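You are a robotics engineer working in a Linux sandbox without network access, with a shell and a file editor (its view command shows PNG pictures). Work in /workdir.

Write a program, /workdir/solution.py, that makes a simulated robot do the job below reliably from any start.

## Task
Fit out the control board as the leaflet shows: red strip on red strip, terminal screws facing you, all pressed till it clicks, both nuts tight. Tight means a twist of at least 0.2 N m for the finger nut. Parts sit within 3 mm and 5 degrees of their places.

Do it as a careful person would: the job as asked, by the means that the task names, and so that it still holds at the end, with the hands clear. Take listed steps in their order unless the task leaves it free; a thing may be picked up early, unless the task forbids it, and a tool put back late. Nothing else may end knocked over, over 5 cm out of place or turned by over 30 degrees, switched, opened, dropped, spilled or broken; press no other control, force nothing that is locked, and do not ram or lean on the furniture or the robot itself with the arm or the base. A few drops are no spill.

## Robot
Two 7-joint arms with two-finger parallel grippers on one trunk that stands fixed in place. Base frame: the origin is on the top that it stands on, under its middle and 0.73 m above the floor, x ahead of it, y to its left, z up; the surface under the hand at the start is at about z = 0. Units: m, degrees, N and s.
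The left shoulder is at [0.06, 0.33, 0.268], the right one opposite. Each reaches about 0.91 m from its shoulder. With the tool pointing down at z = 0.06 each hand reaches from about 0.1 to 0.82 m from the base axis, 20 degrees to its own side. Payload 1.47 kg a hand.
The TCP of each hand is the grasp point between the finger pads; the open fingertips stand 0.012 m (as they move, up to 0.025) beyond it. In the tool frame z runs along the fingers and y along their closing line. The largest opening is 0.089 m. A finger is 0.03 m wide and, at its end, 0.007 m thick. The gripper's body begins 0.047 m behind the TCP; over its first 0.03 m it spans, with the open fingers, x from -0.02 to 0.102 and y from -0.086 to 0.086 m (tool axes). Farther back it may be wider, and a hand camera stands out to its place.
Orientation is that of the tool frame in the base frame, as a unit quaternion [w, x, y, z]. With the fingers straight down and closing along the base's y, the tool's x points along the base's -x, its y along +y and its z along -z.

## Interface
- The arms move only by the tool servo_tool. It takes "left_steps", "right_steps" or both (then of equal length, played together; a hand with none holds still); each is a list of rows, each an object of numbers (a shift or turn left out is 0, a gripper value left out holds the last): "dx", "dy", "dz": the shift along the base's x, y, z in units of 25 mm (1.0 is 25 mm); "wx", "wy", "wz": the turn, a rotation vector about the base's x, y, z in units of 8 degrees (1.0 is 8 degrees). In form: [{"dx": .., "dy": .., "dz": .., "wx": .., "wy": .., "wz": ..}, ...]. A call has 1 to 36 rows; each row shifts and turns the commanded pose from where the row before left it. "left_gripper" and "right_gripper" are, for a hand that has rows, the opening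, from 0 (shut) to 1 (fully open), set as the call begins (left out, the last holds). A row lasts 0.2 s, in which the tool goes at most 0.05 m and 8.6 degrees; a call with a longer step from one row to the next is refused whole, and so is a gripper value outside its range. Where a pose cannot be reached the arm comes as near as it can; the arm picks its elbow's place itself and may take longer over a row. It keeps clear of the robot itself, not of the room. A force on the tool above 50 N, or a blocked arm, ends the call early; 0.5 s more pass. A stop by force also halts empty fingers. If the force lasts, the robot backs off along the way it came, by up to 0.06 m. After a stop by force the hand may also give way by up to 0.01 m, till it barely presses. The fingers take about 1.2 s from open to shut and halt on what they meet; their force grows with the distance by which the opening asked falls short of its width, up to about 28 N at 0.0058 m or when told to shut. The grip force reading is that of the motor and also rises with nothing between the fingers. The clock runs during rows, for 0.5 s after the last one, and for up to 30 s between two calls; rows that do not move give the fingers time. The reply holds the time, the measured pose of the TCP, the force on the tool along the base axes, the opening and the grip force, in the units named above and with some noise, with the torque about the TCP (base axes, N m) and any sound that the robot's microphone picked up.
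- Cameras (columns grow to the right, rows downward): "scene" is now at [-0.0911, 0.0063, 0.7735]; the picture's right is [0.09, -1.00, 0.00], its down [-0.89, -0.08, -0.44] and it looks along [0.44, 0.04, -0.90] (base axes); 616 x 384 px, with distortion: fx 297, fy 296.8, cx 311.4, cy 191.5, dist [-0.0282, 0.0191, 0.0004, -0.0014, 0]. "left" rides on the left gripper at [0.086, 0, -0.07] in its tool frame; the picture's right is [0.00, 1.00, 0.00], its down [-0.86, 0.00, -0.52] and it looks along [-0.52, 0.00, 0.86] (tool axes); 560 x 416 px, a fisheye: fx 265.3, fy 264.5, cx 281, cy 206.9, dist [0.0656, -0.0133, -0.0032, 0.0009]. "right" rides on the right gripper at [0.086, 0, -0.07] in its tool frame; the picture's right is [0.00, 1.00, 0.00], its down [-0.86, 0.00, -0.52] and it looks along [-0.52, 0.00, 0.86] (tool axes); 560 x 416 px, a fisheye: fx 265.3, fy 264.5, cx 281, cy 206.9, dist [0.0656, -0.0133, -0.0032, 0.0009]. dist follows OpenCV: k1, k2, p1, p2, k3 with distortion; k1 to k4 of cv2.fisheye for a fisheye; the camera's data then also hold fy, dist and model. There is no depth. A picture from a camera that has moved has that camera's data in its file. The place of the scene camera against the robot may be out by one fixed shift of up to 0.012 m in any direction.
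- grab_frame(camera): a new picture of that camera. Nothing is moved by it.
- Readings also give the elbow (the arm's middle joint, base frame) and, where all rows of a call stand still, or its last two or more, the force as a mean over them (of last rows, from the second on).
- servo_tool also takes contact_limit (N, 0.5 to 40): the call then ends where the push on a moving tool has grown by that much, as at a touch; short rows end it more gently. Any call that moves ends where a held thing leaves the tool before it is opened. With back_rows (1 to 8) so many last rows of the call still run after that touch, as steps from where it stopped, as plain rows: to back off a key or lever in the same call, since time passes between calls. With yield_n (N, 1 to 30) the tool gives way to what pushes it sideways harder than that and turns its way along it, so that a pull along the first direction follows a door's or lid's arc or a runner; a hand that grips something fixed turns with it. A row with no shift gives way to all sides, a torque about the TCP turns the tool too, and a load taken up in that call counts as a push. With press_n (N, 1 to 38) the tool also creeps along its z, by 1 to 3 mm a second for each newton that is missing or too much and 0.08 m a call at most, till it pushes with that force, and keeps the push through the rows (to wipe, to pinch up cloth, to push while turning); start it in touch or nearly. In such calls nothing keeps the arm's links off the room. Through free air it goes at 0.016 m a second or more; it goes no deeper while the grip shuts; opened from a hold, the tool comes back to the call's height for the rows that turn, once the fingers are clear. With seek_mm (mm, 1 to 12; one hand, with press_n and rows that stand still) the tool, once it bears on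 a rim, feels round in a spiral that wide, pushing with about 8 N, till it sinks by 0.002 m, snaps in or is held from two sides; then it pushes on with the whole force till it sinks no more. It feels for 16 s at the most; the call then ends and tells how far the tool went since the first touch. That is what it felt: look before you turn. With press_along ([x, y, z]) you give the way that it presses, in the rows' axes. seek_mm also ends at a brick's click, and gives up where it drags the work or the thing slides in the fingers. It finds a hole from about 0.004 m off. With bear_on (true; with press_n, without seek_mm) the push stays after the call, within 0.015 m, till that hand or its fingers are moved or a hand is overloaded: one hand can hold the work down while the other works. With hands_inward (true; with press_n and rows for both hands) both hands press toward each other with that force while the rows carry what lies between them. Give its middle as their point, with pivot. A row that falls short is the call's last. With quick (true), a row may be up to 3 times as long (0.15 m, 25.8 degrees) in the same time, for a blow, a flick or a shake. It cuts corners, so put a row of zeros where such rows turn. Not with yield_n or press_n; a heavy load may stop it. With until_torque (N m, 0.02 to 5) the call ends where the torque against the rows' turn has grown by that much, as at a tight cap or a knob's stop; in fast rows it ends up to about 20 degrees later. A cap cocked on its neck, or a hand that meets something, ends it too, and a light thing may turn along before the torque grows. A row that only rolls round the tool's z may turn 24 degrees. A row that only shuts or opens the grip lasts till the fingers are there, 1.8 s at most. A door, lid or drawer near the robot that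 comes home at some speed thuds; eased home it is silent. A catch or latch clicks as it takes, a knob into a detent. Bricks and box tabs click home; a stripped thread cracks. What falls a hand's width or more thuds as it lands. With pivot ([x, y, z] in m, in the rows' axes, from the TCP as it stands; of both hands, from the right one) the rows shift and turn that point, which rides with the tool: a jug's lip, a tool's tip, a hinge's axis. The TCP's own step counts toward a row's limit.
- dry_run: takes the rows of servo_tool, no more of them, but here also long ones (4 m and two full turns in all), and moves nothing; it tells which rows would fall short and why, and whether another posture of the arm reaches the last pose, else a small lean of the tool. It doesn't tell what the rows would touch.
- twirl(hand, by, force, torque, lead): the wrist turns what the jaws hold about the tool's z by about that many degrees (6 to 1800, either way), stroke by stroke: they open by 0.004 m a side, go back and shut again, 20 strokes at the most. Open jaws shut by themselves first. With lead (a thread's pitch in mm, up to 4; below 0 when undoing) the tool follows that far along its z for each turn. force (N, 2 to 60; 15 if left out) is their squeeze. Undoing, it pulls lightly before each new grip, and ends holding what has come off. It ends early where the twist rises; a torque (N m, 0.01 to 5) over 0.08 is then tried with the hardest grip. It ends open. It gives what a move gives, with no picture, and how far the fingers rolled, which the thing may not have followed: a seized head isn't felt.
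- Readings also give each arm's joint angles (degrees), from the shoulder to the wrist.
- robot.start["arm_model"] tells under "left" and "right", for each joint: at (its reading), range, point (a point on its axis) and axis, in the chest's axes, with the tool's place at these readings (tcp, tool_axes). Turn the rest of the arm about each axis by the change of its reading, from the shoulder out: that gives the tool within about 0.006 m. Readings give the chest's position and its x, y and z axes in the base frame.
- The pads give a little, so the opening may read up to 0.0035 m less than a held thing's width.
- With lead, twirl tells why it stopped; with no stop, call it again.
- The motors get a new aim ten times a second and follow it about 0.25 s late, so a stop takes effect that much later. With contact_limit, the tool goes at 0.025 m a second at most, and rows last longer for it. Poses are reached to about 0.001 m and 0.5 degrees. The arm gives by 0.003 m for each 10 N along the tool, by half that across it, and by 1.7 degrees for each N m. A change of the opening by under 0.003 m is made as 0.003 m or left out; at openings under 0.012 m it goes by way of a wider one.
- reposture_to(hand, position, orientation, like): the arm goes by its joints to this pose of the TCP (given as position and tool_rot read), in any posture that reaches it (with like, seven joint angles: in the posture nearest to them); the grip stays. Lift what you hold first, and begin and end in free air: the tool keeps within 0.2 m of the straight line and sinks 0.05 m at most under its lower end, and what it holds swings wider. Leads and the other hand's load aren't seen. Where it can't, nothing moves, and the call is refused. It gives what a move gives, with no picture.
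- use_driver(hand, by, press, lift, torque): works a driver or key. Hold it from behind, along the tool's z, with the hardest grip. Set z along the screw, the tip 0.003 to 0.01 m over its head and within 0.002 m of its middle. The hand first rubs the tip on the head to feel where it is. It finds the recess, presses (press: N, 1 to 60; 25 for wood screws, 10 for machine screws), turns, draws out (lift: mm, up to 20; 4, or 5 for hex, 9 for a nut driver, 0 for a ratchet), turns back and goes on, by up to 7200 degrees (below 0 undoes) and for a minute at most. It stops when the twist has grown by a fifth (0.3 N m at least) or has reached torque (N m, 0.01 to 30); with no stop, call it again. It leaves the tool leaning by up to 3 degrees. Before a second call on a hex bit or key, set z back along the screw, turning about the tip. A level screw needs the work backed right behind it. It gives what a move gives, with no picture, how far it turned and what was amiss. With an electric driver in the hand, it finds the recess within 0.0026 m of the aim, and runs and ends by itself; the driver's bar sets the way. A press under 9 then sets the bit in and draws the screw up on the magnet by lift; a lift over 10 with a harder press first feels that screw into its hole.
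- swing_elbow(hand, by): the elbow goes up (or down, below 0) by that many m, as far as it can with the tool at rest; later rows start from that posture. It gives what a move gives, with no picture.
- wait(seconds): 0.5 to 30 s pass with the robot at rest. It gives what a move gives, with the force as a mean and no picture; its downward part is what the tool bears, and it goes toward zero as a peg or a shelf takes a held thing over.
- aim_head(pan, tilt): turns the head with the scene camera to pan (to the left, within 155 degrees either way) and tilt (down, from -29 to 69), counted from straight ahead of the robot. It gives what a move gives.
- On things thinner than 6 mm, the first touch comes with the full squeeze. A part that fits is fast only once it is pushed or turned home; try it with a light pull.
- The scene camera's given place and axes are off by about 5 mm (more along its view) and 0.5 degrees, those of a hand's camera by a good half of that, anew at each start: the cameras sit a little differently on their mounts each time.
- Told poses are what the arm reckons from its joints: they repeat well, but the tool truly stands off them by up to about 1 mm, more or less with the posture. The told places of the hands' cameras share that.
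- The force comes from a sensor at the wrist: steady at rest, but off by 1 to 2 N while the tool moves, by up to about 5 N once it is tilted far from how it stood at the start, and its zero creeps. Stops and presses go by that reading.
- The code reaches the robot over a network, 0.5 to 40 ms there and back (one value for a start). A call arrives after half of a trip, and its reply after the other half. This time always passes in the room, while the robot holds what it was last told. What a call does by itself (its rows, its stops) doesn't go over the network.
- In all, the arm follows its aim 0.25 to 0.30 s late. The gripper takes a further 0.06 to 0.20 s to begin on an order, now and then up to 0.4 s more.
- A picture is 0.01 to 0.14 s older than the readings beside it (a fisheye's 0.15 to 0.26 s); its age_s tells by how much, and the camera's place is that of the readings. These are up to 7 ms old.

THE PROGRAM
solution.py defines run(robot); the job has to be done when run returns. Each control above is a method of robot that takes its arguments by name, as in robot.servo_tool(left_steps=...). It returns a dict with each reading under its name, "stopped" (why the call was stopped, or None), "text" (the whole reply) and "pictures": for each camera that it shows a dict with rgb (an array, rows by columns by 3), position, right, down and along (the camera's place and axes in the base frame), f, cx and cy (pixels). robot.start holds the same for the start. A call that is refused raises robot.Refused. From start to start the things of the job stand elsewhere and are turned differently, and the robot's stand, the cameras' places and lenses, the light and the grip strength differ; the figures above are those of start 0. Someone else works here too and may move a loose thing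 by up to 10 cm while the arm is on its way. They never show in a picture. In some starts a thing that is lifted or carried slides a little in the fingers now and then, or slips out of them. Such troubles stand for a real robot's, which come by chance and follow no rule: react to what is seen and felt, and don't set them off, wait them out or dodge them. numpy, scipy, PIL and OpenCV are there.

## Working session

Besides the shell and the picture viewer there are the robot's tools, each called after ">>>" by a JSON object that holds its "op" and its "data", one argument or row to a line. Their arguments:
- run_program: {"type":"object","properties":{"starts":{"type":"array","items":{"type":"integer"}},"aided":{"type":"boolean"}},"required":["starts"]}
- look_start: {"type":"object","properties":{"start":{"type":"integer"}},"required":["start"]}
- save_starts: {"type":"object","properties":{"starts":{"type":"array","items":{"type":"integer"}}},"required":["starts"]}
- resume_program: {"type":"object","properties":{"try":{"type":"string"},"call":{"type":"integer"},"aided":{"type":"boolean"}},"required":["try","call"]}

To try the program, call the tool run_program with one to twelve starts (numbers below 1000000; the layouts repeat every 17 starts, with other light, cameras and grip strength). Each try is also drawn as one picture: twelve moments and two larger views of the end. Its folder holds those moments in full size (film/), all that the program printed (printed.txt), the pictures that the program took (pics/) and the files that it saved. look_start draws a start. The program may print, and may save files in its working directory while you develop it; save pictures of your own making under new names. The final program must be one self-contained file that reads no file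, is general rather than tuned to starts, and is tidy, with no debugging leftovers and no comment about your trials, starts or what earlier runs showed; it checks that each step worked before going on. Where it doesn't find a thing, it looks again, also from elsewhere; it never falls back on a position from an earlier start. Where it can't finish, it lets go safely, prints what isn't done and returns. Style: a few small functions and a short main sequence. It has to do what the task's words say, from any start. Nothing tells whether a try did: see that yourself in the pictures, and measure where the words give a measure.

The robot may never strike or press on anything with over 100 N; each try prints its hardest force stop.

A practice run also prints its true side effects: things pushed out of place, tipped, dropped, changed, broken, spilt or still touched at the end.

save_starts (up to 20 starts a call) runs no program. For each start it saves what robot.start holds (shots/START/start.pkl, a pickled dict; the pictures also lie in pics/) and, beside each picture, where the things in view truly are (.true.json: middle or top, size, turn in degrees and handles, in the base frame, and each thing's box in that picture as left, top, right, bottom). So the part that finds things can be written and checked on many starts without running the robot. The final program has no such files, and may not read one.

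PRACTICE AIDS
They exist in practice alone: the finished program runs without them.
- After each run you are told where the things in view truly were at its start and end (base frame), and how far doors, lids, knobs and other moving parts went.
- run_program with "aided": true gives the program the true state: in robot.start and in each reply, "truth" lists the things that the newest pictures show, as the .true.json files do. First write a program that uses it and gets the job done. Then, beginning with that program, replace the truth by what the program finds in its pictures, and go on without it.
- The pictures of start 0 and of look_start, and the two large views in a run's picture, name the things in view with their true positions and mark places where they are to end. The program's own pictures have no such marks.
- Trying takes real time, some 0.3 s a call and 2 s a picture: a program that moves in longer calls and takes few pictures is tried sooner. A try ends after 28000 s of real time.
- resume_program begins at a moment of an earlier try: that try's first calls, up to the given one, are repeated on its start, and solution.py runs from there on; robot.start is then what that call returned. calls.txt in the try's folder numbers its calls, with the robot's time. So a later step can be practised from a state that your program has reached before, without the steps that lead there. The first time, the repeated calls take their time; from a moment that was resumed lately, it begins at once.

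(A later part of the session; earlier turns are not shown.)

>>> {"op": "run_program", "data": {
  "starts": [118,119,120,121,122,123,124,125,126]
}}

```text
start 118: the program ran to its end; ended at 3166 s after 1583 calls; force stops 0; side effects: none; picture: runs/035_start118/film.png
truly, at the start (base frame, m): bridge pillar middle [0.086, 0.104, 0.013], turned 162.0 degrees; bridge pillar middle [0.161, 0.111, 0.013], turned -112.0 degrees; fan bridge middle [0.35, 0.243, 0.007], turned -176.0 degrees; blue motor driver middle [0.103, -0.182, 0.007], turned -44.0 degrees; blue motor driver middle [0.318, 0.181, 0.007], turned 111.0 degrees; blue motor driver middle [0.073, -0.08, 0.007], turned -122.0 degrees; blue motor driver middle [0.254, -0.243, 0.007], turned -121.0 degrees; gold motor driver middle [0.507, -0.32, 0.007], turned 74.0 degrees; gold motor driver middle [0.186, -0.294, 0.007], turned 79.0 degrees; radio module middle [0.315, 0.352, 0.007], turned 152.0 degrees; ten amp fuse middle [0.244, 0.033, 0.002], turned -35.0 degrees; fifteen amp fuse middle [0.452, -0.031, 0.002], turned -19.0 degrees; twenty amp fuse middle [0.169, 0.043, 0.002], turned 145.0 degrees; terminal block middle [0.206, -0.12, 0.006], turned -139.0 degrees; terminal block middle [0.289, -0.16, 0.006], turned -107.0 degrees; terminal block middle [0.491, -0.269, 0.006], turned -157.0 degrees
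truly, at the end (base frame, m): bridge pillar middle [0.374, -0.076, 0.027], turned 112.0 degrees; fan bridge middle [0.374, 0.019, 0.047], turned -90.0 degrees; radio module middle [0.334, -0.022, 0.019], turned -90.0 degrees; ten amp fuse middle [0.304, 0.092, 0.021], turned 90.0 degrees; fifteen amp fuse middle [0.304, 0.066, 0.021], turned 90.0 degrees; twenty amp fuse middle [0.304, 0.04, 0.021], turned -90.0 degrees; terminal block middle [0.3, -0.022, 0.021], turned -89.0 degrees; terminal block middle [0.3, -0.05, 0.021], turned -90.0 degrees; terminal block middle [0.3, 0.006, 0.021], turned -90.0 degrees; finger nut middle [0.374, -0.076, 0.05], turned 81.0 degrees; finger nut middle [0.374, 0.116, 0.05], turned -144.0 degrees; sun gear middle [0.332, -0.524, 0.018], turned -90.0 degrees; planet gear middle [0.252, -0.524, 0.006], turned -90.0 degrees; motor lead plug middle [0.187, 0.627, 0.005], turned -90.0 degrees; gear drive base middle [0.325, -0.69, 0.02], turned -90.0 degrees; planet gear middle [0.252, -0.442, 0.006], turned -83.0 degrees
blue driver: fitted
blue driver: fitted
blue driver: fitted
blue driver: fitted
gold driver: fitted
gold driver: fitted
radio module: fitted
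10 A fuse: fitted
15 A fuse: fitted
20 A fuse: fitted
terminal block: fitted
terminal block: fitted
terminal block: fitted
pillar: the right hand fell short: stopped in row 3 (right hand): the held thing left the tool; the commanded pose is now the measured one
pillar: fitted
pillar: fitted
fan bridge: fitted
finger nut: after 2050 degrees, the twist at the wrist rose to the torque asked for
finger nut: fitted
finger nut: the finger nut is no longer where it was seen
finger nut: reposture_to was refused: it found no way there; nothing moved
finger nut: the right hand finds no clear way
finger nut: reposture_to was refused: it found no way there; nothing moved
finger nut: reposture_to was refused: it found no way there; nothing moved
finger nut: the right hand finds no clear way
finger nut: the right hand finds no clear way
finger nut: reposture_to was refused: it found no way there; nothing moved
finger nut: reposture_to was refused: it found no way there; nothing moved
finger nut: reposture_to was refused: it found no way there; nothing moved
finger nut: reposture_to was refused: it found no way there; nothing moved
finger nut: reposture_to was refused: it found no way there; nothing moved
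finger nut: after 2079 degrees, the twist at the wrist rose to the torque asked for
finger nut: fitted

start 119: the program ran to its end; ended at 1905 s after 905 calls; force stops 0; side effects: none; picture: runs/035_start119/film.png
truly, at the start (base frame, m): bridge pillar middle [0.392, 0.396, 0.013], turned 100.0 degrees; bridge pillar middle [0.469, 0.135, 0.013], turned -34.0 degrees; fan bridge middle [0.341, 0.26, 0.007], turned -12.0 degrees; blue motor driver middle [0.179, 0.193, 0.007], turned 58.0 degrees; blue motor driver middle [0.443, -0.018, 0.007], turned -76.0 degrees; blue motor driver middle [0.117, -0.12, 0.007], turned 14.0 degrees; blue motor driver middle [0.279, -0.115, 0.007], turned 111.0 degrees; gold motor driver middle [0.281, -0.288, 0.007], turned 57.0 degrees; gold motor driver middle [0.146, -0.008, 0.007], turned -76.0 degrees; radio module middle [0.492, 0.085, 0.007], turned 147.0 degrees; ten amp fuse middle [0.196, -0.046, 0.002], turned -86.0 degrees; fifteen amp fuse middle [0.473, -0.211, 0.002], turned 52.0 degrees; twenty amp fuse middle [0.219, -0.092, 0.002], turned -130.0 degrees; terminal block middle [0.437, 0.068, 0.006], turned 151.0 degrees; terminal block middle [0.213, -0.235, 0.006], turned 102.0 degrees; terminal block middle [0.191, 0.008, 0.006], turned 132.0 degrees
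truly, at the end (base frame, m): bridge pillar middle [0.374, -0.026, 0.027], turned -68.0 degrees; fan bridge middle [0.373, 0.069, 0.047], turned 90.0 degrees; radio module middle [0.334, 0.028, 0.019], turned -91.0 degrees; ten amp fuse middle [0.304, 0.142, 0.021], turned 89.0 degrees; fifteen amp fuse middle [0.304, 0.116, 0.021], turned -91.0 degrees; twenty amp fuse middle [0.304, 0.09, 0.021], turned 90.0 degrees; terminal block middle [0.3, 0.056, 0.021], turned -90.0 degrees; terminal block middle [0.3, 0.0, 0.021], turned -91.0 degrees; terminal block middle [0.3, 0.028, 0.021], turned -90.0 degrees; finger nut middle [0.374, 0.166, 0.05], turned -113.0 degrees; finger nut middle [0.374, -0.026, 0.05], turned 35.0 degrees; gear drive base middle [0.325, -0.64, 0.02], turned -90.0 degrees; sun gear middle [0.332, -0.474, 0.018], turned -90.0 degrees; planet gear middle [0.252, -0.474, 0.006], turned -90.0 degrees; planet gear middle [0.252, -0.392, 0.006], turned -83.0 degrees; planet gear middle [0.334, -0.392, 0.006], turned -76.0 degrees
blue driver: fitted
blue driver: fitted
blue driver: fitted
blue driver: fitted
gold driver: fitted
gold driver: fitted
radio module: fitted
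10 A fuse: fitted
15 A fuse: fitted
20 A fuse: fitted
terminal block: fitted
terminal block: fitted
terminal block: fitted
pillar: fitted
pillar: fitted
fan bridge: fitted
finger nut: after 2090 degrees, it turns too hard, or the strokes slip, at about 0.28 N m
finger nut: fitted
finger nut: after 2073 degrees, the twist at the wrist rose to the torque asked for
finger nut: fitted

start 120: the program ran to its end; ended at 2230 s after 1038 calls; force stops 0; side effects: none; picture: runs/035_start120/film.png
truly, at the start (base frame, m): bridge pillar middle [0.133, 0.128, 0.013], turned 15.0 degrees; bridge pillar middle [0.53, 0.229, 0.013], turned -61.0 degrees; fan bridge middle [0.305, 0.201, 0.007], turned -14.0 degrees; blue motor driver middle [0.333, -0.334, 0.007], turned 79.0 degrees; blue motor driver middle [0.223, -0.073, 0.007], turned -131.0 degrees; blue motor driver middle [0.196, 0.099, 0.007], turned 123.0 degrees; blue motor driver middle [0.12, 0.07, 0.007], turned -134.0 degrees; gold motor driver middle [0.141, -0.255, 0.007], turned 64.0 degrees; gold motor driver middle [0.178, -0.062, 0.007], turned 43.0 degrees; radio module middle [0.309, 0.346, 0.007], turned -125.0 degrees; ten amp fuse middle [0.2, -0.317, 0.002], turned 148.0 degrees; fifteen amp fuse middle [0.393, -0.191, 0.006], turned -88.0 degrees; twenty amp fuse middle [0.482, -0.306, 0.002], turned -156.0 degrees; terminal block middle [0.189, 0.001, 0.006], turned 16.0 degrees; terminal block middle [0.435, 0.086, 0.006], turned -83.0 degrees; terminal block middle [0.301, -0.22, 0.006], turned -1.0 degrees
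truly, at the end (base frame, m): bridge pillar middle [0.374, -0.076, 0.027], turned -5.0 degrees; fan bridge middle [0.374, 0.02, 0.047], turned -90.0 degrees; radio module middle [0.334, -0.022, 0.019], turned -90.0 degrees; ten amp fuse middle [0.304, 0.092, 0.021], turned 89.0 degrees; fifteen amp fuse middle [0.304, 0.066, 0.021], turned 89.0 degrees; twenty amp fuse middle [0.304, 0.04, 0.021], turned -91.0 degrees; terminal block middle [0.3, -0.05, 0.021], turned -90.0 degrees; terminal block middle [0.3, -0.022, 0.021], turned -90.0 degrees; terminal block middle [0.3, 0.006, 0.021], turned -90.0 degrees; finger nut middle [0.374, 0.116, 0.05], turned 177.0 degrees; finger nut middle [0.374, -0.076, 0.05], turned 11.0 degrees; sun gear middle [0.332, -0.524, 0.018], turned -90.0 degrees; planet gear middle [0.252, -0.524, 0.006], turned -90.0 degrees; motor lead plug middle [0.187, 0.627, 0.005], turned -90.0 degrees; gear drive base middle [0.325, -0.69, 0.02], turned -90.0 degrees; planet gear middle [0.252, -0.442, 0.006], turned -83.0 degrees
blue driver: fitted
blue driver: fitted
blue driver: fitted
blue driver: fitted
gold driver: fitted
gold driver: fitted
radio module: fitted
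10 A fuse: fitted
15 A fuse: the left fingers shut to 0.0 mm, not to 18.9 mm
15 A fuse: fitted
20 A fuse: fitted
terminal block: fitted
terminal block: fitted
terminal block: fitted
pillar: fitted
pillar: fitted
fan bridge: fitted
finger nut: after 2088 degrees, the twist at the wrist rose to the torque asked for
finger nut: fitted
finger nut: after 2271 degrees, the twist at the wrist rose to the torque asked for
finger nut: fitted

start 121: the program ran to its end; ended at 2678 s after 1301 calls; force stops 0; side effects: none; picture: runs/035_start121/film.png
truly, at the start (base frame, m): bridge pillar middle [0.186, 0.311, 0.013], turned 124.0 degrees; bridge pillar middle [0.215, -0.042, 0.013], turned -108.0 degrees; fan bridge middle [0.373, 0.216, 0.007], turned -2.0 degrees; blue motor driver middle [0.29, -0.137, 0.007], turned -38.0 degrees; blue motor driver middle [0.421, -0.019, 0.007], turned -168.0 degrees; blue motor driver middle [0.24, -0.358, 0.007], turned 176.0 degrees; blue motor driver middle [0.11, 0.032, 0.007], turned 3.0 degrees; gold motor driver middle [0.426, -0.323, 0.007], turned 139.0 degrees; gold motor driver middle [0.175, -0.177, 0.007], turned 156.0 degrees; radio module middle [0.441, 0.29, 0.007], turned -88.0 degrees; ten amp fuse middle [0.19, -0.228, 0.002], turned -167.0 degrees; fifteen amp fuse middle [0.266, -0.247, 0.002], turned -51.0 degrees; twenty amp fuse middle [0.469, 0.04, 0.002], turned -28.0 degrees; terminal block middle [0.34, 0.137, 0.006], turned -7.0 degrees; terminal block middle [0.153, -0.248, 0.006], turned -31.0 degrees; terminal block middle [0.228, 0.048, 0.006], turned 2.0 degrees
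truly, at the end (base frame, m): bridge pillar middle [0.374, -0.076, 0.027], turned -78.0 degrees; bridge pillar middle [0.373, 0.116, 0.027], turned 19.0 degrees; fan bridge middle [0.374, 0.019, 0.047], turned 90.0 degrees; radio module middle [0.334, -0.022, 0.019], turned -90.0 degrees; ten amp fuse middle [0.304, 0.092, 0.021], turned 90.0 degrees; fifteen amp fuse middle [0.304, 0.066, 0.021], turned 90.0 degrees; twenty amp fuse middle [0.304, 0.04, 0.021], turned 90.0 degrees; terminal block middle [0.3, 0.006, 0.021], turned -90.0 degrees; terminal block middle [0.3, -0.05, 0.021], turned -90.0 degrees; terminal block middle [0.3, -0.022, 0.021], turned -90.0 degrees; finger nut middle [0.374, 0.116, 0.05], turned -28.0 degrees; finger nut middle [0.374, -0.076, 0.05], turned 64.0 degrees; sun gear middle [0.332, -0.524, 0.018], turned -90.0 degrees; planet gear middle [0.252, -0.524, 0.006], turned -90.0 degrees; motor lead plug middle [0.187, 0.627, 0.005], turned -90.0 degrees; gear drive base middle [0.325, -0.69, 0.02], turned -90.0 degrees
blue driver: fitted
blue driver: fitted
blue driver: fitted
blue driver: fitted
gold driver: fitted
gold driver: fitted
radio module: fitted
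10 A fuse: fitted
15 A fuse: the 15 A fuse is no longer where it was seen
15 A fuse: fitted
20 A fuse: fitted
terminal block: fitted
terminal block: fitted
terminal block: fitted
pillar: fitted
pillar: the pillar does not come to rest at its place
pillar: fitted
fan bridge: fitted
finger nut: after 2086 degrees, the twist at the wrist rose to the torque asked for
finger nut: fitted
finger nut: after 2099 degrees, the twist at the wrist rose to the torque asked for
finger nut: fitted

start 122: the program ran to its end; ended at 3011 s after 1398 calls; force stops 0; side effects: none; picture: runs/035_start122/film.png
truly, at the start (base frame, m): bridge pillar middle [0.136, -0.049, 0.013], turned -105.0 degrees; bridge pillar middle [0.353, 0.098, 0.013], turned -163.0 degrees; fan bridge middle [0.248, 0.172, 0.007], turned 1.0 degrees; blue motor driver middle [0.121, 0.064, 0.007], turned -66.0 degrees; blue motor driver middle [0.097, -0.021, 0.007], turned 10.0 degrees; blue motor driver middle [0.207, 0.118, 0.007], turned 81.0 degrees; blue motor driver middle [0.322, 0.052, 0.008], turned 151.0 degrees; gold motor driver middle [0.302, -0.337, 0.007], turned 174.0 degrees; gold motor driver middle [0.269, -0.395, 0.007], turned -23.0 degrees; radio module middle [0.09, 0.164, 0.007], turned 75.0 degrees; ten amp fuse middle [0.169, -0.179, 0.002], turned -8.0 degrees; fifteen amp fuse middle [0.37, -0.19, 0.002], turned 34.0 degrees; twenty amp fuse middle [0.133, -0.248, 0.002], turned -22.0 degrees; terminal block middle [0.173, -0.221, 0.006], turned -21.0 degrees; terminal block middle [0.366, -0.087, 0.006], turned 21.0 degrees; terminal block middle [0.084, -0.135, 0.006], turned 152.0 degrees
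truly, at the end (base frame, m): bridge pillar middle [0.274, -0.126, 0.027], turned -44.0 degrees; bridge pillar middle [0.274, 0.066, 0.027], turned 68.0 degrees; fan bridge middle [0.274, -0.031, 0.047], turned 90.0 degrees; blue motor driver middle [0.274, 0.012, 0.024], turned -90.0 degrees; blue motor driver middle [0.274, -0.044, 0.024], turned -90.0 degrees; blue motor driver middle [0.274, -0.016, 0.024], turned -90.0 degrees; blue motor driver middle [0.274, 0.04, 0.024], turned -90.0 degrees; gold motor driver middle [0.274, -0.072, 0.024], turned 90.0 degrees; radio module middle [0.234, -0.072, 0.019], turned -90.0 degrees; ten amp fuse middle [0.204, 0.042, 0.021], turned 90.0 degrees; fifteen amp fuse middle [0.204, 0.016, 0.021], turned -90.0 degrees; twenty amp fuse middle [0.204, -0.01, 0.021], turned -90.0 degrees; terminal block middle [0.2, -0.1, 0.021], turned -90.0 degrees; terminal block middle [0.2, -0.044, 0.021], turned -90.0 degrees; terminal block middle [0.2, -0.072, 0.021], turned -90.0 degrees; finger nut middle [0.274, -0.126, 0.05], turned -107.0 degrees
blue driver: too little of the blue driver stands out of the fingers
blue driver: fitted
blue driver: fitted
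blue driver: fitted
blue driver: fitted
gold driver: fitted
gold driver: fitted
radio module: reposture_to was refused: it found no way there; nothing moved
radio module: fitted
10 A fuse: fitted
15 A fuse: the right hand finds no clear way
15 A fuse: fitted
20 A fuse: fitted
terminal block: fitted
terminal block: fitted
terminal block: fitted
pillar: the pillar does not go into its place
pillar: fitted
pillar: fitted
fan bridge: fitted
finger nut: after 2089 degrees, the twist at the wrist rose to the torque asked for
finger nut: fitted
finger nut: after 2104 degrees, the twist at the wrist rose to the torque asked for
finger nut: fitted

start 123: the program ran to its end; ended at 2294 s after 1143 calls; force stops 0; side effects: none; picture: runs/035_start123/film.png
truly, at the start (base frame, m): bridge pillar middle [0.407, 0.268, 0.013], turned 68.0 degrees; bridge pillar middle [0.437, 0.207, 0.013], turned -57.0 degrees; fan bridge middle [0.308, 0.327, 0.007], turned -4.0 degrees; blue motor driver middle [0.121, 0.109, 0.007], turned -128.0 degrees; blue motor driver middle [0.461, -0.175, 0.007], turned -89.0 degrees; blue motor driver middle [0.168, -0.195, 0.007], turned -88.0 degrees; blue motor driver middle [0.147, 0.043, 0.007], turned 103.0 degrees; gold motor driver middle [0.451, 0.144, 0.007], turned 172.0 degrees; gold motor driver middle [0.242, -0.013, 0.007], turned -51.0 degrees; radio module middle [0.173, 0.19, 0.007], turned -7.0 degrees; ten amp fuse middle [0.376, -0.057, 0.006], turned 73.0 degrees; fifteen amp fuse middle [0.185, -0.154, 0.002], turned -145.0 degrees; twenty amp fuse middle [0.075, 0.048, 0.002], turned -67.0 degrees; terminal block middle [0.206, 0.125, 0.006], turned -90.0 degrees; terminal block middle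 [0.449, 0.086, 0.006], turned 81.0 degrees; terminal block middle [0.41, -0.244, 0.006], turned 6.0 degrees
truly, at the end (base frame, m): bridge pillar middle [0.374, 0.024, 0.027], turned -119.0 degrees; fan bridge middle [0.374, 0.12, 0.047], turned -90.0 degrees; radio module middle [0.334, 0.078, 0.019], turned -90.0 degrees; ten amp fuse middle [0.303, 0.192, 0.021], turned -90.0 degrees; fifteen amp fuse middle [0.304, 0.166, 0.021], turned 90.0 degrees; twenty amp fuse middle [0.304, 0.14, 0.021], turned 90.0 degrees; terminal block middle [0.3, 0.106, 0.021], turned -90.0 degrees; terminal block middle [0.3, 0.078, 0.021], turned -90.0 degrees; terminal block middle [0.3, 0.05, 0.021], turned -90.0 degrees; finger nut middle [0.374, 0.216, 0.05], turned -74.0 degrees; finger nut middle [0.374, 0.024, 0.05], turned 30.0 degrees; gear drive base middle [0.325, -0.59, 0.02], turned -90.0 degrees; sun gear middle [0.332, -0.424, 0.018], turned -90.0 degrees; planet gear middle [0.252, -0.424, 0.006], turned -90.0 degrees; planet gear middle [0.252, -0.342, 0.006], turned -83.0 degrees; planet gear middle [0.334, -0.342, 0.006], turned -76.0 degrees
blue driver: fitted
blue driver: fitted
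blue driver: fitted
blue driver: fitted
gold driver: fitted
gold driver: fitted
radio module: fitted
10 A fuse: fitted
15 A fuse: reposture_to was refused: it found no way there; nothing moved
15 A fuse: fitted
20 A fuse: fitted
terminal block: fitted
terminal block: fitted
terminal block: fitted
pillar: fitted
pillar: fitted
fan bridge: fitted
finger nut: after 2076 degrees, it turns too hard, or the strokes slip, at about 0.28 N m
finger nut: fitted
finger nut: after 2100 degrees, the twist at the wrist rose to the torque asked for
finger nut: fitted

start 124: the program ran to its end; ended at 2159 s after 968 calls; force stops 0; side effects: none; picture: runs/035_start124/film.png
truly, at the start (base frame, m): bridge pillar middle [0.327, 0.127, 0.013], turned -144.0 degrees; bridge pillar middle [0.441, 0.328, 0.013], turned 21.0 degrees; fan bridge middle [0.257, 0.341, 0.007], turned 36.0 degrees; blue motor driver middle [0.234, -0.264, 0.007], turned -38.0 degrees; blue motor driver middle [0.254, -0.148, 0.007], turned -17.0 degrees; blue motor driver middle [0.15, 0.055, 0.007], turned -171.0 degrees; blue motor driver middle [0.135, 0.099, 0.007], turned -143.0 degrees; gold motor driver middle [0.269, -0.359, 0.007], turned 146.0 degrees; gold motor driver middle [0.41, -0.056, 0.007], turned -119.0 degrees; radio module middle [0.106, -0.067, 0.007], turned 109.0 degrees; ten amp fuse middle [0.215, -0.379, 0.002], turned 152.0 degrees; fifteen amp fuse middle [0.17, -0.106, 0.002], turned -33.0 degrees; twenty amp fuse middle [0.196, 0.134, 0.002], turned 161.0 degrees; terminal block middle [0.234, -0.212, 0.006], turned 167.0 degrees; terminal block middle [0.373, -0.033, 0.006], turned 179.0 degrees; terminal block middle [0.482, -0.311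, 0.006], turned -36.0 degrees
truly, at the end (base frame, m): bridge pillar middle [0.324, -0.125, 0.027], turned -163.0 degrees; bridge pillar middle [0.324, 0.067, 0.027], turned 0.0 degrees; fan bridge middle [0.323, -0.031, 0.047], turned 90.0 degrees; radio module middle [0.284, -0.072, 0.019], turned -90.0 degrees; ten amp fuse middle [0.254, 0.042, 0.021], turned 89.0 degrees; fifteen amp fuse middle [0.254, 0.016, 0.021], turned 90.0 degrees; twenty amp fuse middle [0.254, -0.01, 0.021], turned -90.0 degrees; terminal block middle [0.25, -0.1, 0.021], turned -90.0 degrees; terminal block middle [0.25, -0.072, 0.021], turned -90.0 degrees; terminal block middle [0.25, -0.044, 0.021], turned -90.0 degrees; finger nut middle [0.324, -0.126, 0.05], turned 96.0 degrees; finger nut middle [0.324, 0.066, 0.05], turned 120.0 degrees; sun gear middle [0.282, -0.574, 0.018], turned -90.0 degrees; planet gear middle [0.202, -0.574, 0.006], turned -90.0 degrees; planet gear middle [0.284, -0.492, 0.006], turned -76.0 degrees; planet gear middle [0.202, -0.492, 0.006], turned -83.0 degrees
blue driver: fitted
blue driver: fitted
blue driver: the left fingers shut to 0.0 mm, not to 26.6 mm
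blue driver: fitted
blue driver: fitted
gold driver: fitted
gold driver: fitted
radio module: fitted
10 A fuse: fitted
15 A fuse: fitted
20 A fuse: fitted
terminal block: fitted
terminal block: the right fingers shut to 0.0 mm, not to 25.1 mm
terminal block: fitted
terminal block: fitted
pillar: fitted
pillar: fitted
fan bridge: fitted
finger nut: after 2096 degrees, the twist at the wrist rose to the torque asked for
finger nut: fitted
finger nut: after 2082 degrees, the twist at the wrist rose to the torque asked for
finger nut: fitted

start 125: the program ran to its end; ended at 2061 s after 934 calls; force stops 0; side effects: none; picture: runs/035_start125/film.png
truly, at the start (base frame, m): bridge pillar middle [0.221, 0.128, 0.013], turned -62.0 degrees; bridge pillar middle [0.579, 0.238, 0.013], turned 53.0 degrees; fan bridge middle [0.275, 0.271, 0.007], turned 99.0 degrees; blue motor driver middle [0.291, -0.127, 0.007], turned -91.0 degrees; blue motor driver middle [0.164, -0.024, 0.007], turned -133.0 degrees; blue motor driver middle [0.315, -0.166, 0.007], turned 83.0 degrees; blue motor driver middle [0.219, -0.167, 0.007], turned 18.0 degrees; gold motor driver middle [0.477, -0.01, 0.007], turned -154.0 degrees; gold motor driver middle [0.254, -0.235, 0.007], turned 175.0 degrees; radio module middle [0.364, 0.277, 0.007], turned 34.0 degrees; ten amp fuse middle [0.245, 0.051, 0.002], turned 52.0 degrees; fifteen amp fuse middle [0.308, -0.279, 0.002], turned 167.0 degrees; twenty amp fuse middle [0.486, -0.217, 0.002], turned 25.0 degrees; terminal block middle [0.364, -0.357, 0.006], turned 90.0 degrees; terminal block middle [0.208, -0.094, 0.006], turned 174.0 degrees; terminal block middle [0.213, -0.035, 0.006], turned 99.0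 degrees
truly, at the end (base frame, m): bridge pillar middle [0.374, -0.076, 0.027], turned -6.0 degrees; fan bridge middle [0.374, 0.02, 0.047], turned 89.0 degrees; radio module middle [0.334, -0.022, 0.019], turned -91.0 degrees; ten amp fuse middle [0.304, 0.092, 0.021], turned 90.0 degrees; fifteen amp fuse middle [0.304, 0.066, 0.021], turned 90.0 degrees; twenty amp fuse middle [0.304, 0.04, 0.021], turned 89.0 degrees; terminal block middle [0.3, 0.006, 0.021], turned -90.0 degrees; terminal block middle [0.3, -0.05, 0.021], turned -90.0 degrees; terminal block middle [0.3, -0.022, 0.021], turned -90.0 degrees; finger nut middle [0.374, 0.116, 0.05], turned -49.0 degrees; finger nut middle [0.374, -0.076, 0.05], turned 49.0 degrees; sun gear middle [0.332, -0.524, 0.018], turned -90.0 degrees; planet gear middle [0.252, -0.524, 0.006], turned -90.0 degrees; motor lead plug middle [0.187, 0.627, 0.005], turned -90.0 degrees; gear drive base middle [0.325, -0.69, 0.02], turned -90.0 degrees; planet gear middle [0.252, -0.442, 0.006], turned -83.0 degrees
blue driver: fitted
blue driver: fitted
blue driver: fitted
blue driver: fitted
gold driver: fitted
gold driver: fitted
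radio module: fitted
10 A fuse: fitted
15 A fuse: fitted
20 A fuse: fitted
terminal block: fitted
terminal block: fitted
terminal block: fitted
pillar: fitted
pillar: fitted
fan bridge: fitted
finger nut: after 2057 degrees, the twist at the wrist rose to the torque asked for
finger nut: fitted
finger nut: after 2066 degrees, the twist at the wrist rose to the torque asked for
finger nut: fitted

start 126: the program ran to its end; ended at 2589 s after 1270 calls; force stops 0; side effects: none; picture: runs/035_start126/film.png
truly, at the start (base frame, m): bridge pillar middle [0.401, 0.255, 0.013], turned 89.0 degrees; bridge pillar middle [0.448, -0.037, 0.013], turned 97.0 degrees; fan bridge middle [0.183, 0.039, 0.007], turned 41.0 degrees; blue motor driver middle [0.187, -0.431, 0.007], turned -137.0 degrees; blue motor driver middle [0.251, -0.241, 0.007], turned -73.0 degrees; blue motor driver middle [0.327, -0.286, 0.007], turned 2.0 degrees; blue motor driver middle [0.166, -0.137, 0.007], turned -55.0 degrees; gold motor driver middle [0.284, -0.393, 0.007], turned -173.0 degrees; gold motor driver middle [0.262, -0.135, 0.007], turned 79.0 degrees; radio module middle [0.098, 0.176, 0.007], turned -54.0 degrees; ten amp fuse middle [0.44, -0.131, 0.002], turned 68.0 degrees; fifteen amp fuse middle [0.228, -0.129, 0.002], turned 76.0 degrees; twenty amp fuse middle [0.349, -0.487, 0.002], turned -85.0 degrees; terminal block middle [0.27, -0.316, 0.006], turned 49.0 degrees; terminal block middle [0.194, -0.19, 0.006], turned -39.0 degrees; terminal block middle [0.163, -0.261, 0.006], turned -125.0 degrees
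truly, at the end (base frame, m): bridge pillar middle [0.374, -0.175, 0.027], turned 98.0 degrees; fan bridge middle [0.374, -0.08, 0.047], turned 90.0 degrees; radio module middle [0.334, -0.122, 0.019], turned -91.0 degrees; ten amp fuse middle [0.304, -0.008, 0.021], turned -91.0 degrees; fifteen amp fuse middle [0.304, -0.034, 0.021], turned -91.0 degrees; twenty amp fuse middle [0.304, -0.06, 0.021], turned -90.0 degrees; terminal block middle [0.3, -0.15, 0.021], turned -90.0 degrees; terminal block middle [0.3, -0.094, 0.021], turned -90.0 degrees; terminal block middle [0.3, -0.122, 0.021], turned -91.0 degrees; finger nut middle [0.374, -0.176, 0.05], turned -39.0 degrees; finger nut middle [0.374, 0.016, 0.05], turned 19.0 degrees; sun gear middle [0.332, -0.624, 0.018], turned -90.0 degrees; planet gear middle [0.252, -0.542, 0.006], turned -83.0 degrees; planet gear middle [0.252, -0.624, 0.006], turned -90.0 degrees; planet gear middle [0.334, -0.542, 0.006], turned -76.0 degrees; motor lead plug middle [0.187, 0.527, 0.005], turned -90.0 degrees
blue driver: fitted
blue driver: fitted
blue driver: fitted
blue driver: fitted
gold driver: the right fingers shut to 0.0 mm, not to 20.2 mm
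gold driver: fitted
gold driver: fitted
radio module: fitted
10 A fuse: the left hand was stopped: stopped (left hand): the held thing left the tool; the commanded pose is now the measured one
10 A fuse: the 10 A fuse is no longer where it was seen
10 A fuse: fitted
15 A fuse: the right hand was stopped: stopped (right hand): the held thing left the tool; the commanded pose is now the measured one
15 A fuse: fitted
20 A fuse: fitted
terminal block: fitted
terminal block: fitted
terminal block: fitted
pillar: fitted
pillar: fitted
fan bridge: fitted
finger nut: after 2114 degrees, the twist at the wrist rose to the torque asked for
finger nut: fitted
finger nut: after 2060 degrees, it turns too hard, or the strokes slip, at about 0.26 N m
finger nut: fitted
```

```bash
cd /workdir; ls runs/035_start122 runs/035_start122/film; ls runs/035_start122/pics | wc -l; cat runs/035_start122/printed.txt | head -30; grep -rho "gold motor driver middle \[[^]]*0.024\], turned [-0-9.]* degrees" runs/*/*.txt 2>/dev/null | sort | uniq -c | head -40; cat dev/verify.py
```

```text
runs/035_start122:
calls.txt
film
film.png
pics
printed.txt
solution.py

runs/035_start122/film:
00_0s.png
01_59s.png
02_158s.png
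03_258s.png
04_402s.png
05_773s.png
06_962s.png
07_1317s.png
08_1618s.png
09_2007s.png
10_2746s.png
11_3011s.png
426
blue driver: too little of the blue driver stands out of the fingers
blue driver: fitted
blue driver: fitted
blue driver: fitted
blue driver: fitted
gold driver: fitted
gold driver: fitted
radio module: reposture_to was refused: it found no way there; nothing moved
radio module: fitted
10 A fuse: fitted
15 A fuse: the right hand finds no clear way
15 A fuse: fitted
20 A fuse: fitted
terminal block: fitted
terminal block: fitted
terminal block: fitted
pillar: the pillar does not go into its place
pillar: fitted
pillar: fitted
fan bridge: fitted
finger nut: after 2089 degrees, the twist at the wrist rose to the torque asked for
finger nut: fitted
finger nut: after 2104 degrees, the twist at the wrist rose to the torque asked for
finger nut: fitted
# independent look at the end state of hooked runs: clicks, nut twist, and the board as the hand camera saw it before the bridge
from lib import *
rows=[]
for folder in sorted(f for r in sys.argv[1:] for f in glob.glob(f'/workdir/runs/{int(r):03d}_start*')):
    run,st=int(folder.split('/')[-1][:3]),int(folder.split('start')[-1]); log=readlog(run,st)
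    calls=[e for e in log if e['name']!='note' and 'text' in e['reply']]
    snaps=sum('snap' in l for e in calls for l in e['reply']['text'].splitlines() if l.startswith('heard'))
    other=sorted({l for e in calls for l in e['reply']['text'].splitlines() if l.startswith('heard') and 'snap' not in l})
    tw=[(round(e['reply'].get('fingers rolled',0)),(e['reply'].get('stopped') or '')[:0]+('T' if 'torque asked' in (e['reply'].get('stopped') or '') else (e['reply'].get('stopped') or '')[:60])) for e in calls if e['name']=='twirl']
    eye=[e for e in log if e['name']=='note' and e['what']=='prepared'][0]['data']['eyes']
    notes=[(i,e) for i,e in enumerate(log) if e['name']=='note' and e['what']=='board' and e['data']['load']]
    pol=np.zeros(7); row=[]
    for i,e in notes:
        if e['data']['load'][0] not in('pillar','10 A fuse','15 A fuse','20 A fuse','terminal block'): continue
        fr=[x for x in log[i-3:i] if x['name']=='grab_frame'][-1]; v=toview(fr,eye); B=e['data']['pose']
        for k,s in enumerate(LEAFLET[:7]):
            others=[(BOARD,B)]+[(t.kind.shape,B@t.socket) for t in LEAFLET[:7] if t is not s]
            P=Patch(v,carry(B@s.socket,s.kind.shape.middle),.02)
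            if P.usable.mean()<.9: continue
            r=[]
            for tw_ in(UPRIGHT,HALF_TURN):
                m=P.materials(others+[(s.kind.shape,B@s.socket@tw_)],2); r.append(sum((c*P.unlike(n)).sum() for n,c in m.items() if n in('red','black','pcb','blue','gold','metal','pin'))*(P.pitch/MM)**2)
            pol[k]+=r[1]-r[0]
    print(st,'snaps',snaps,other,tw,'polarity margin',pol.round().astype(int))
```

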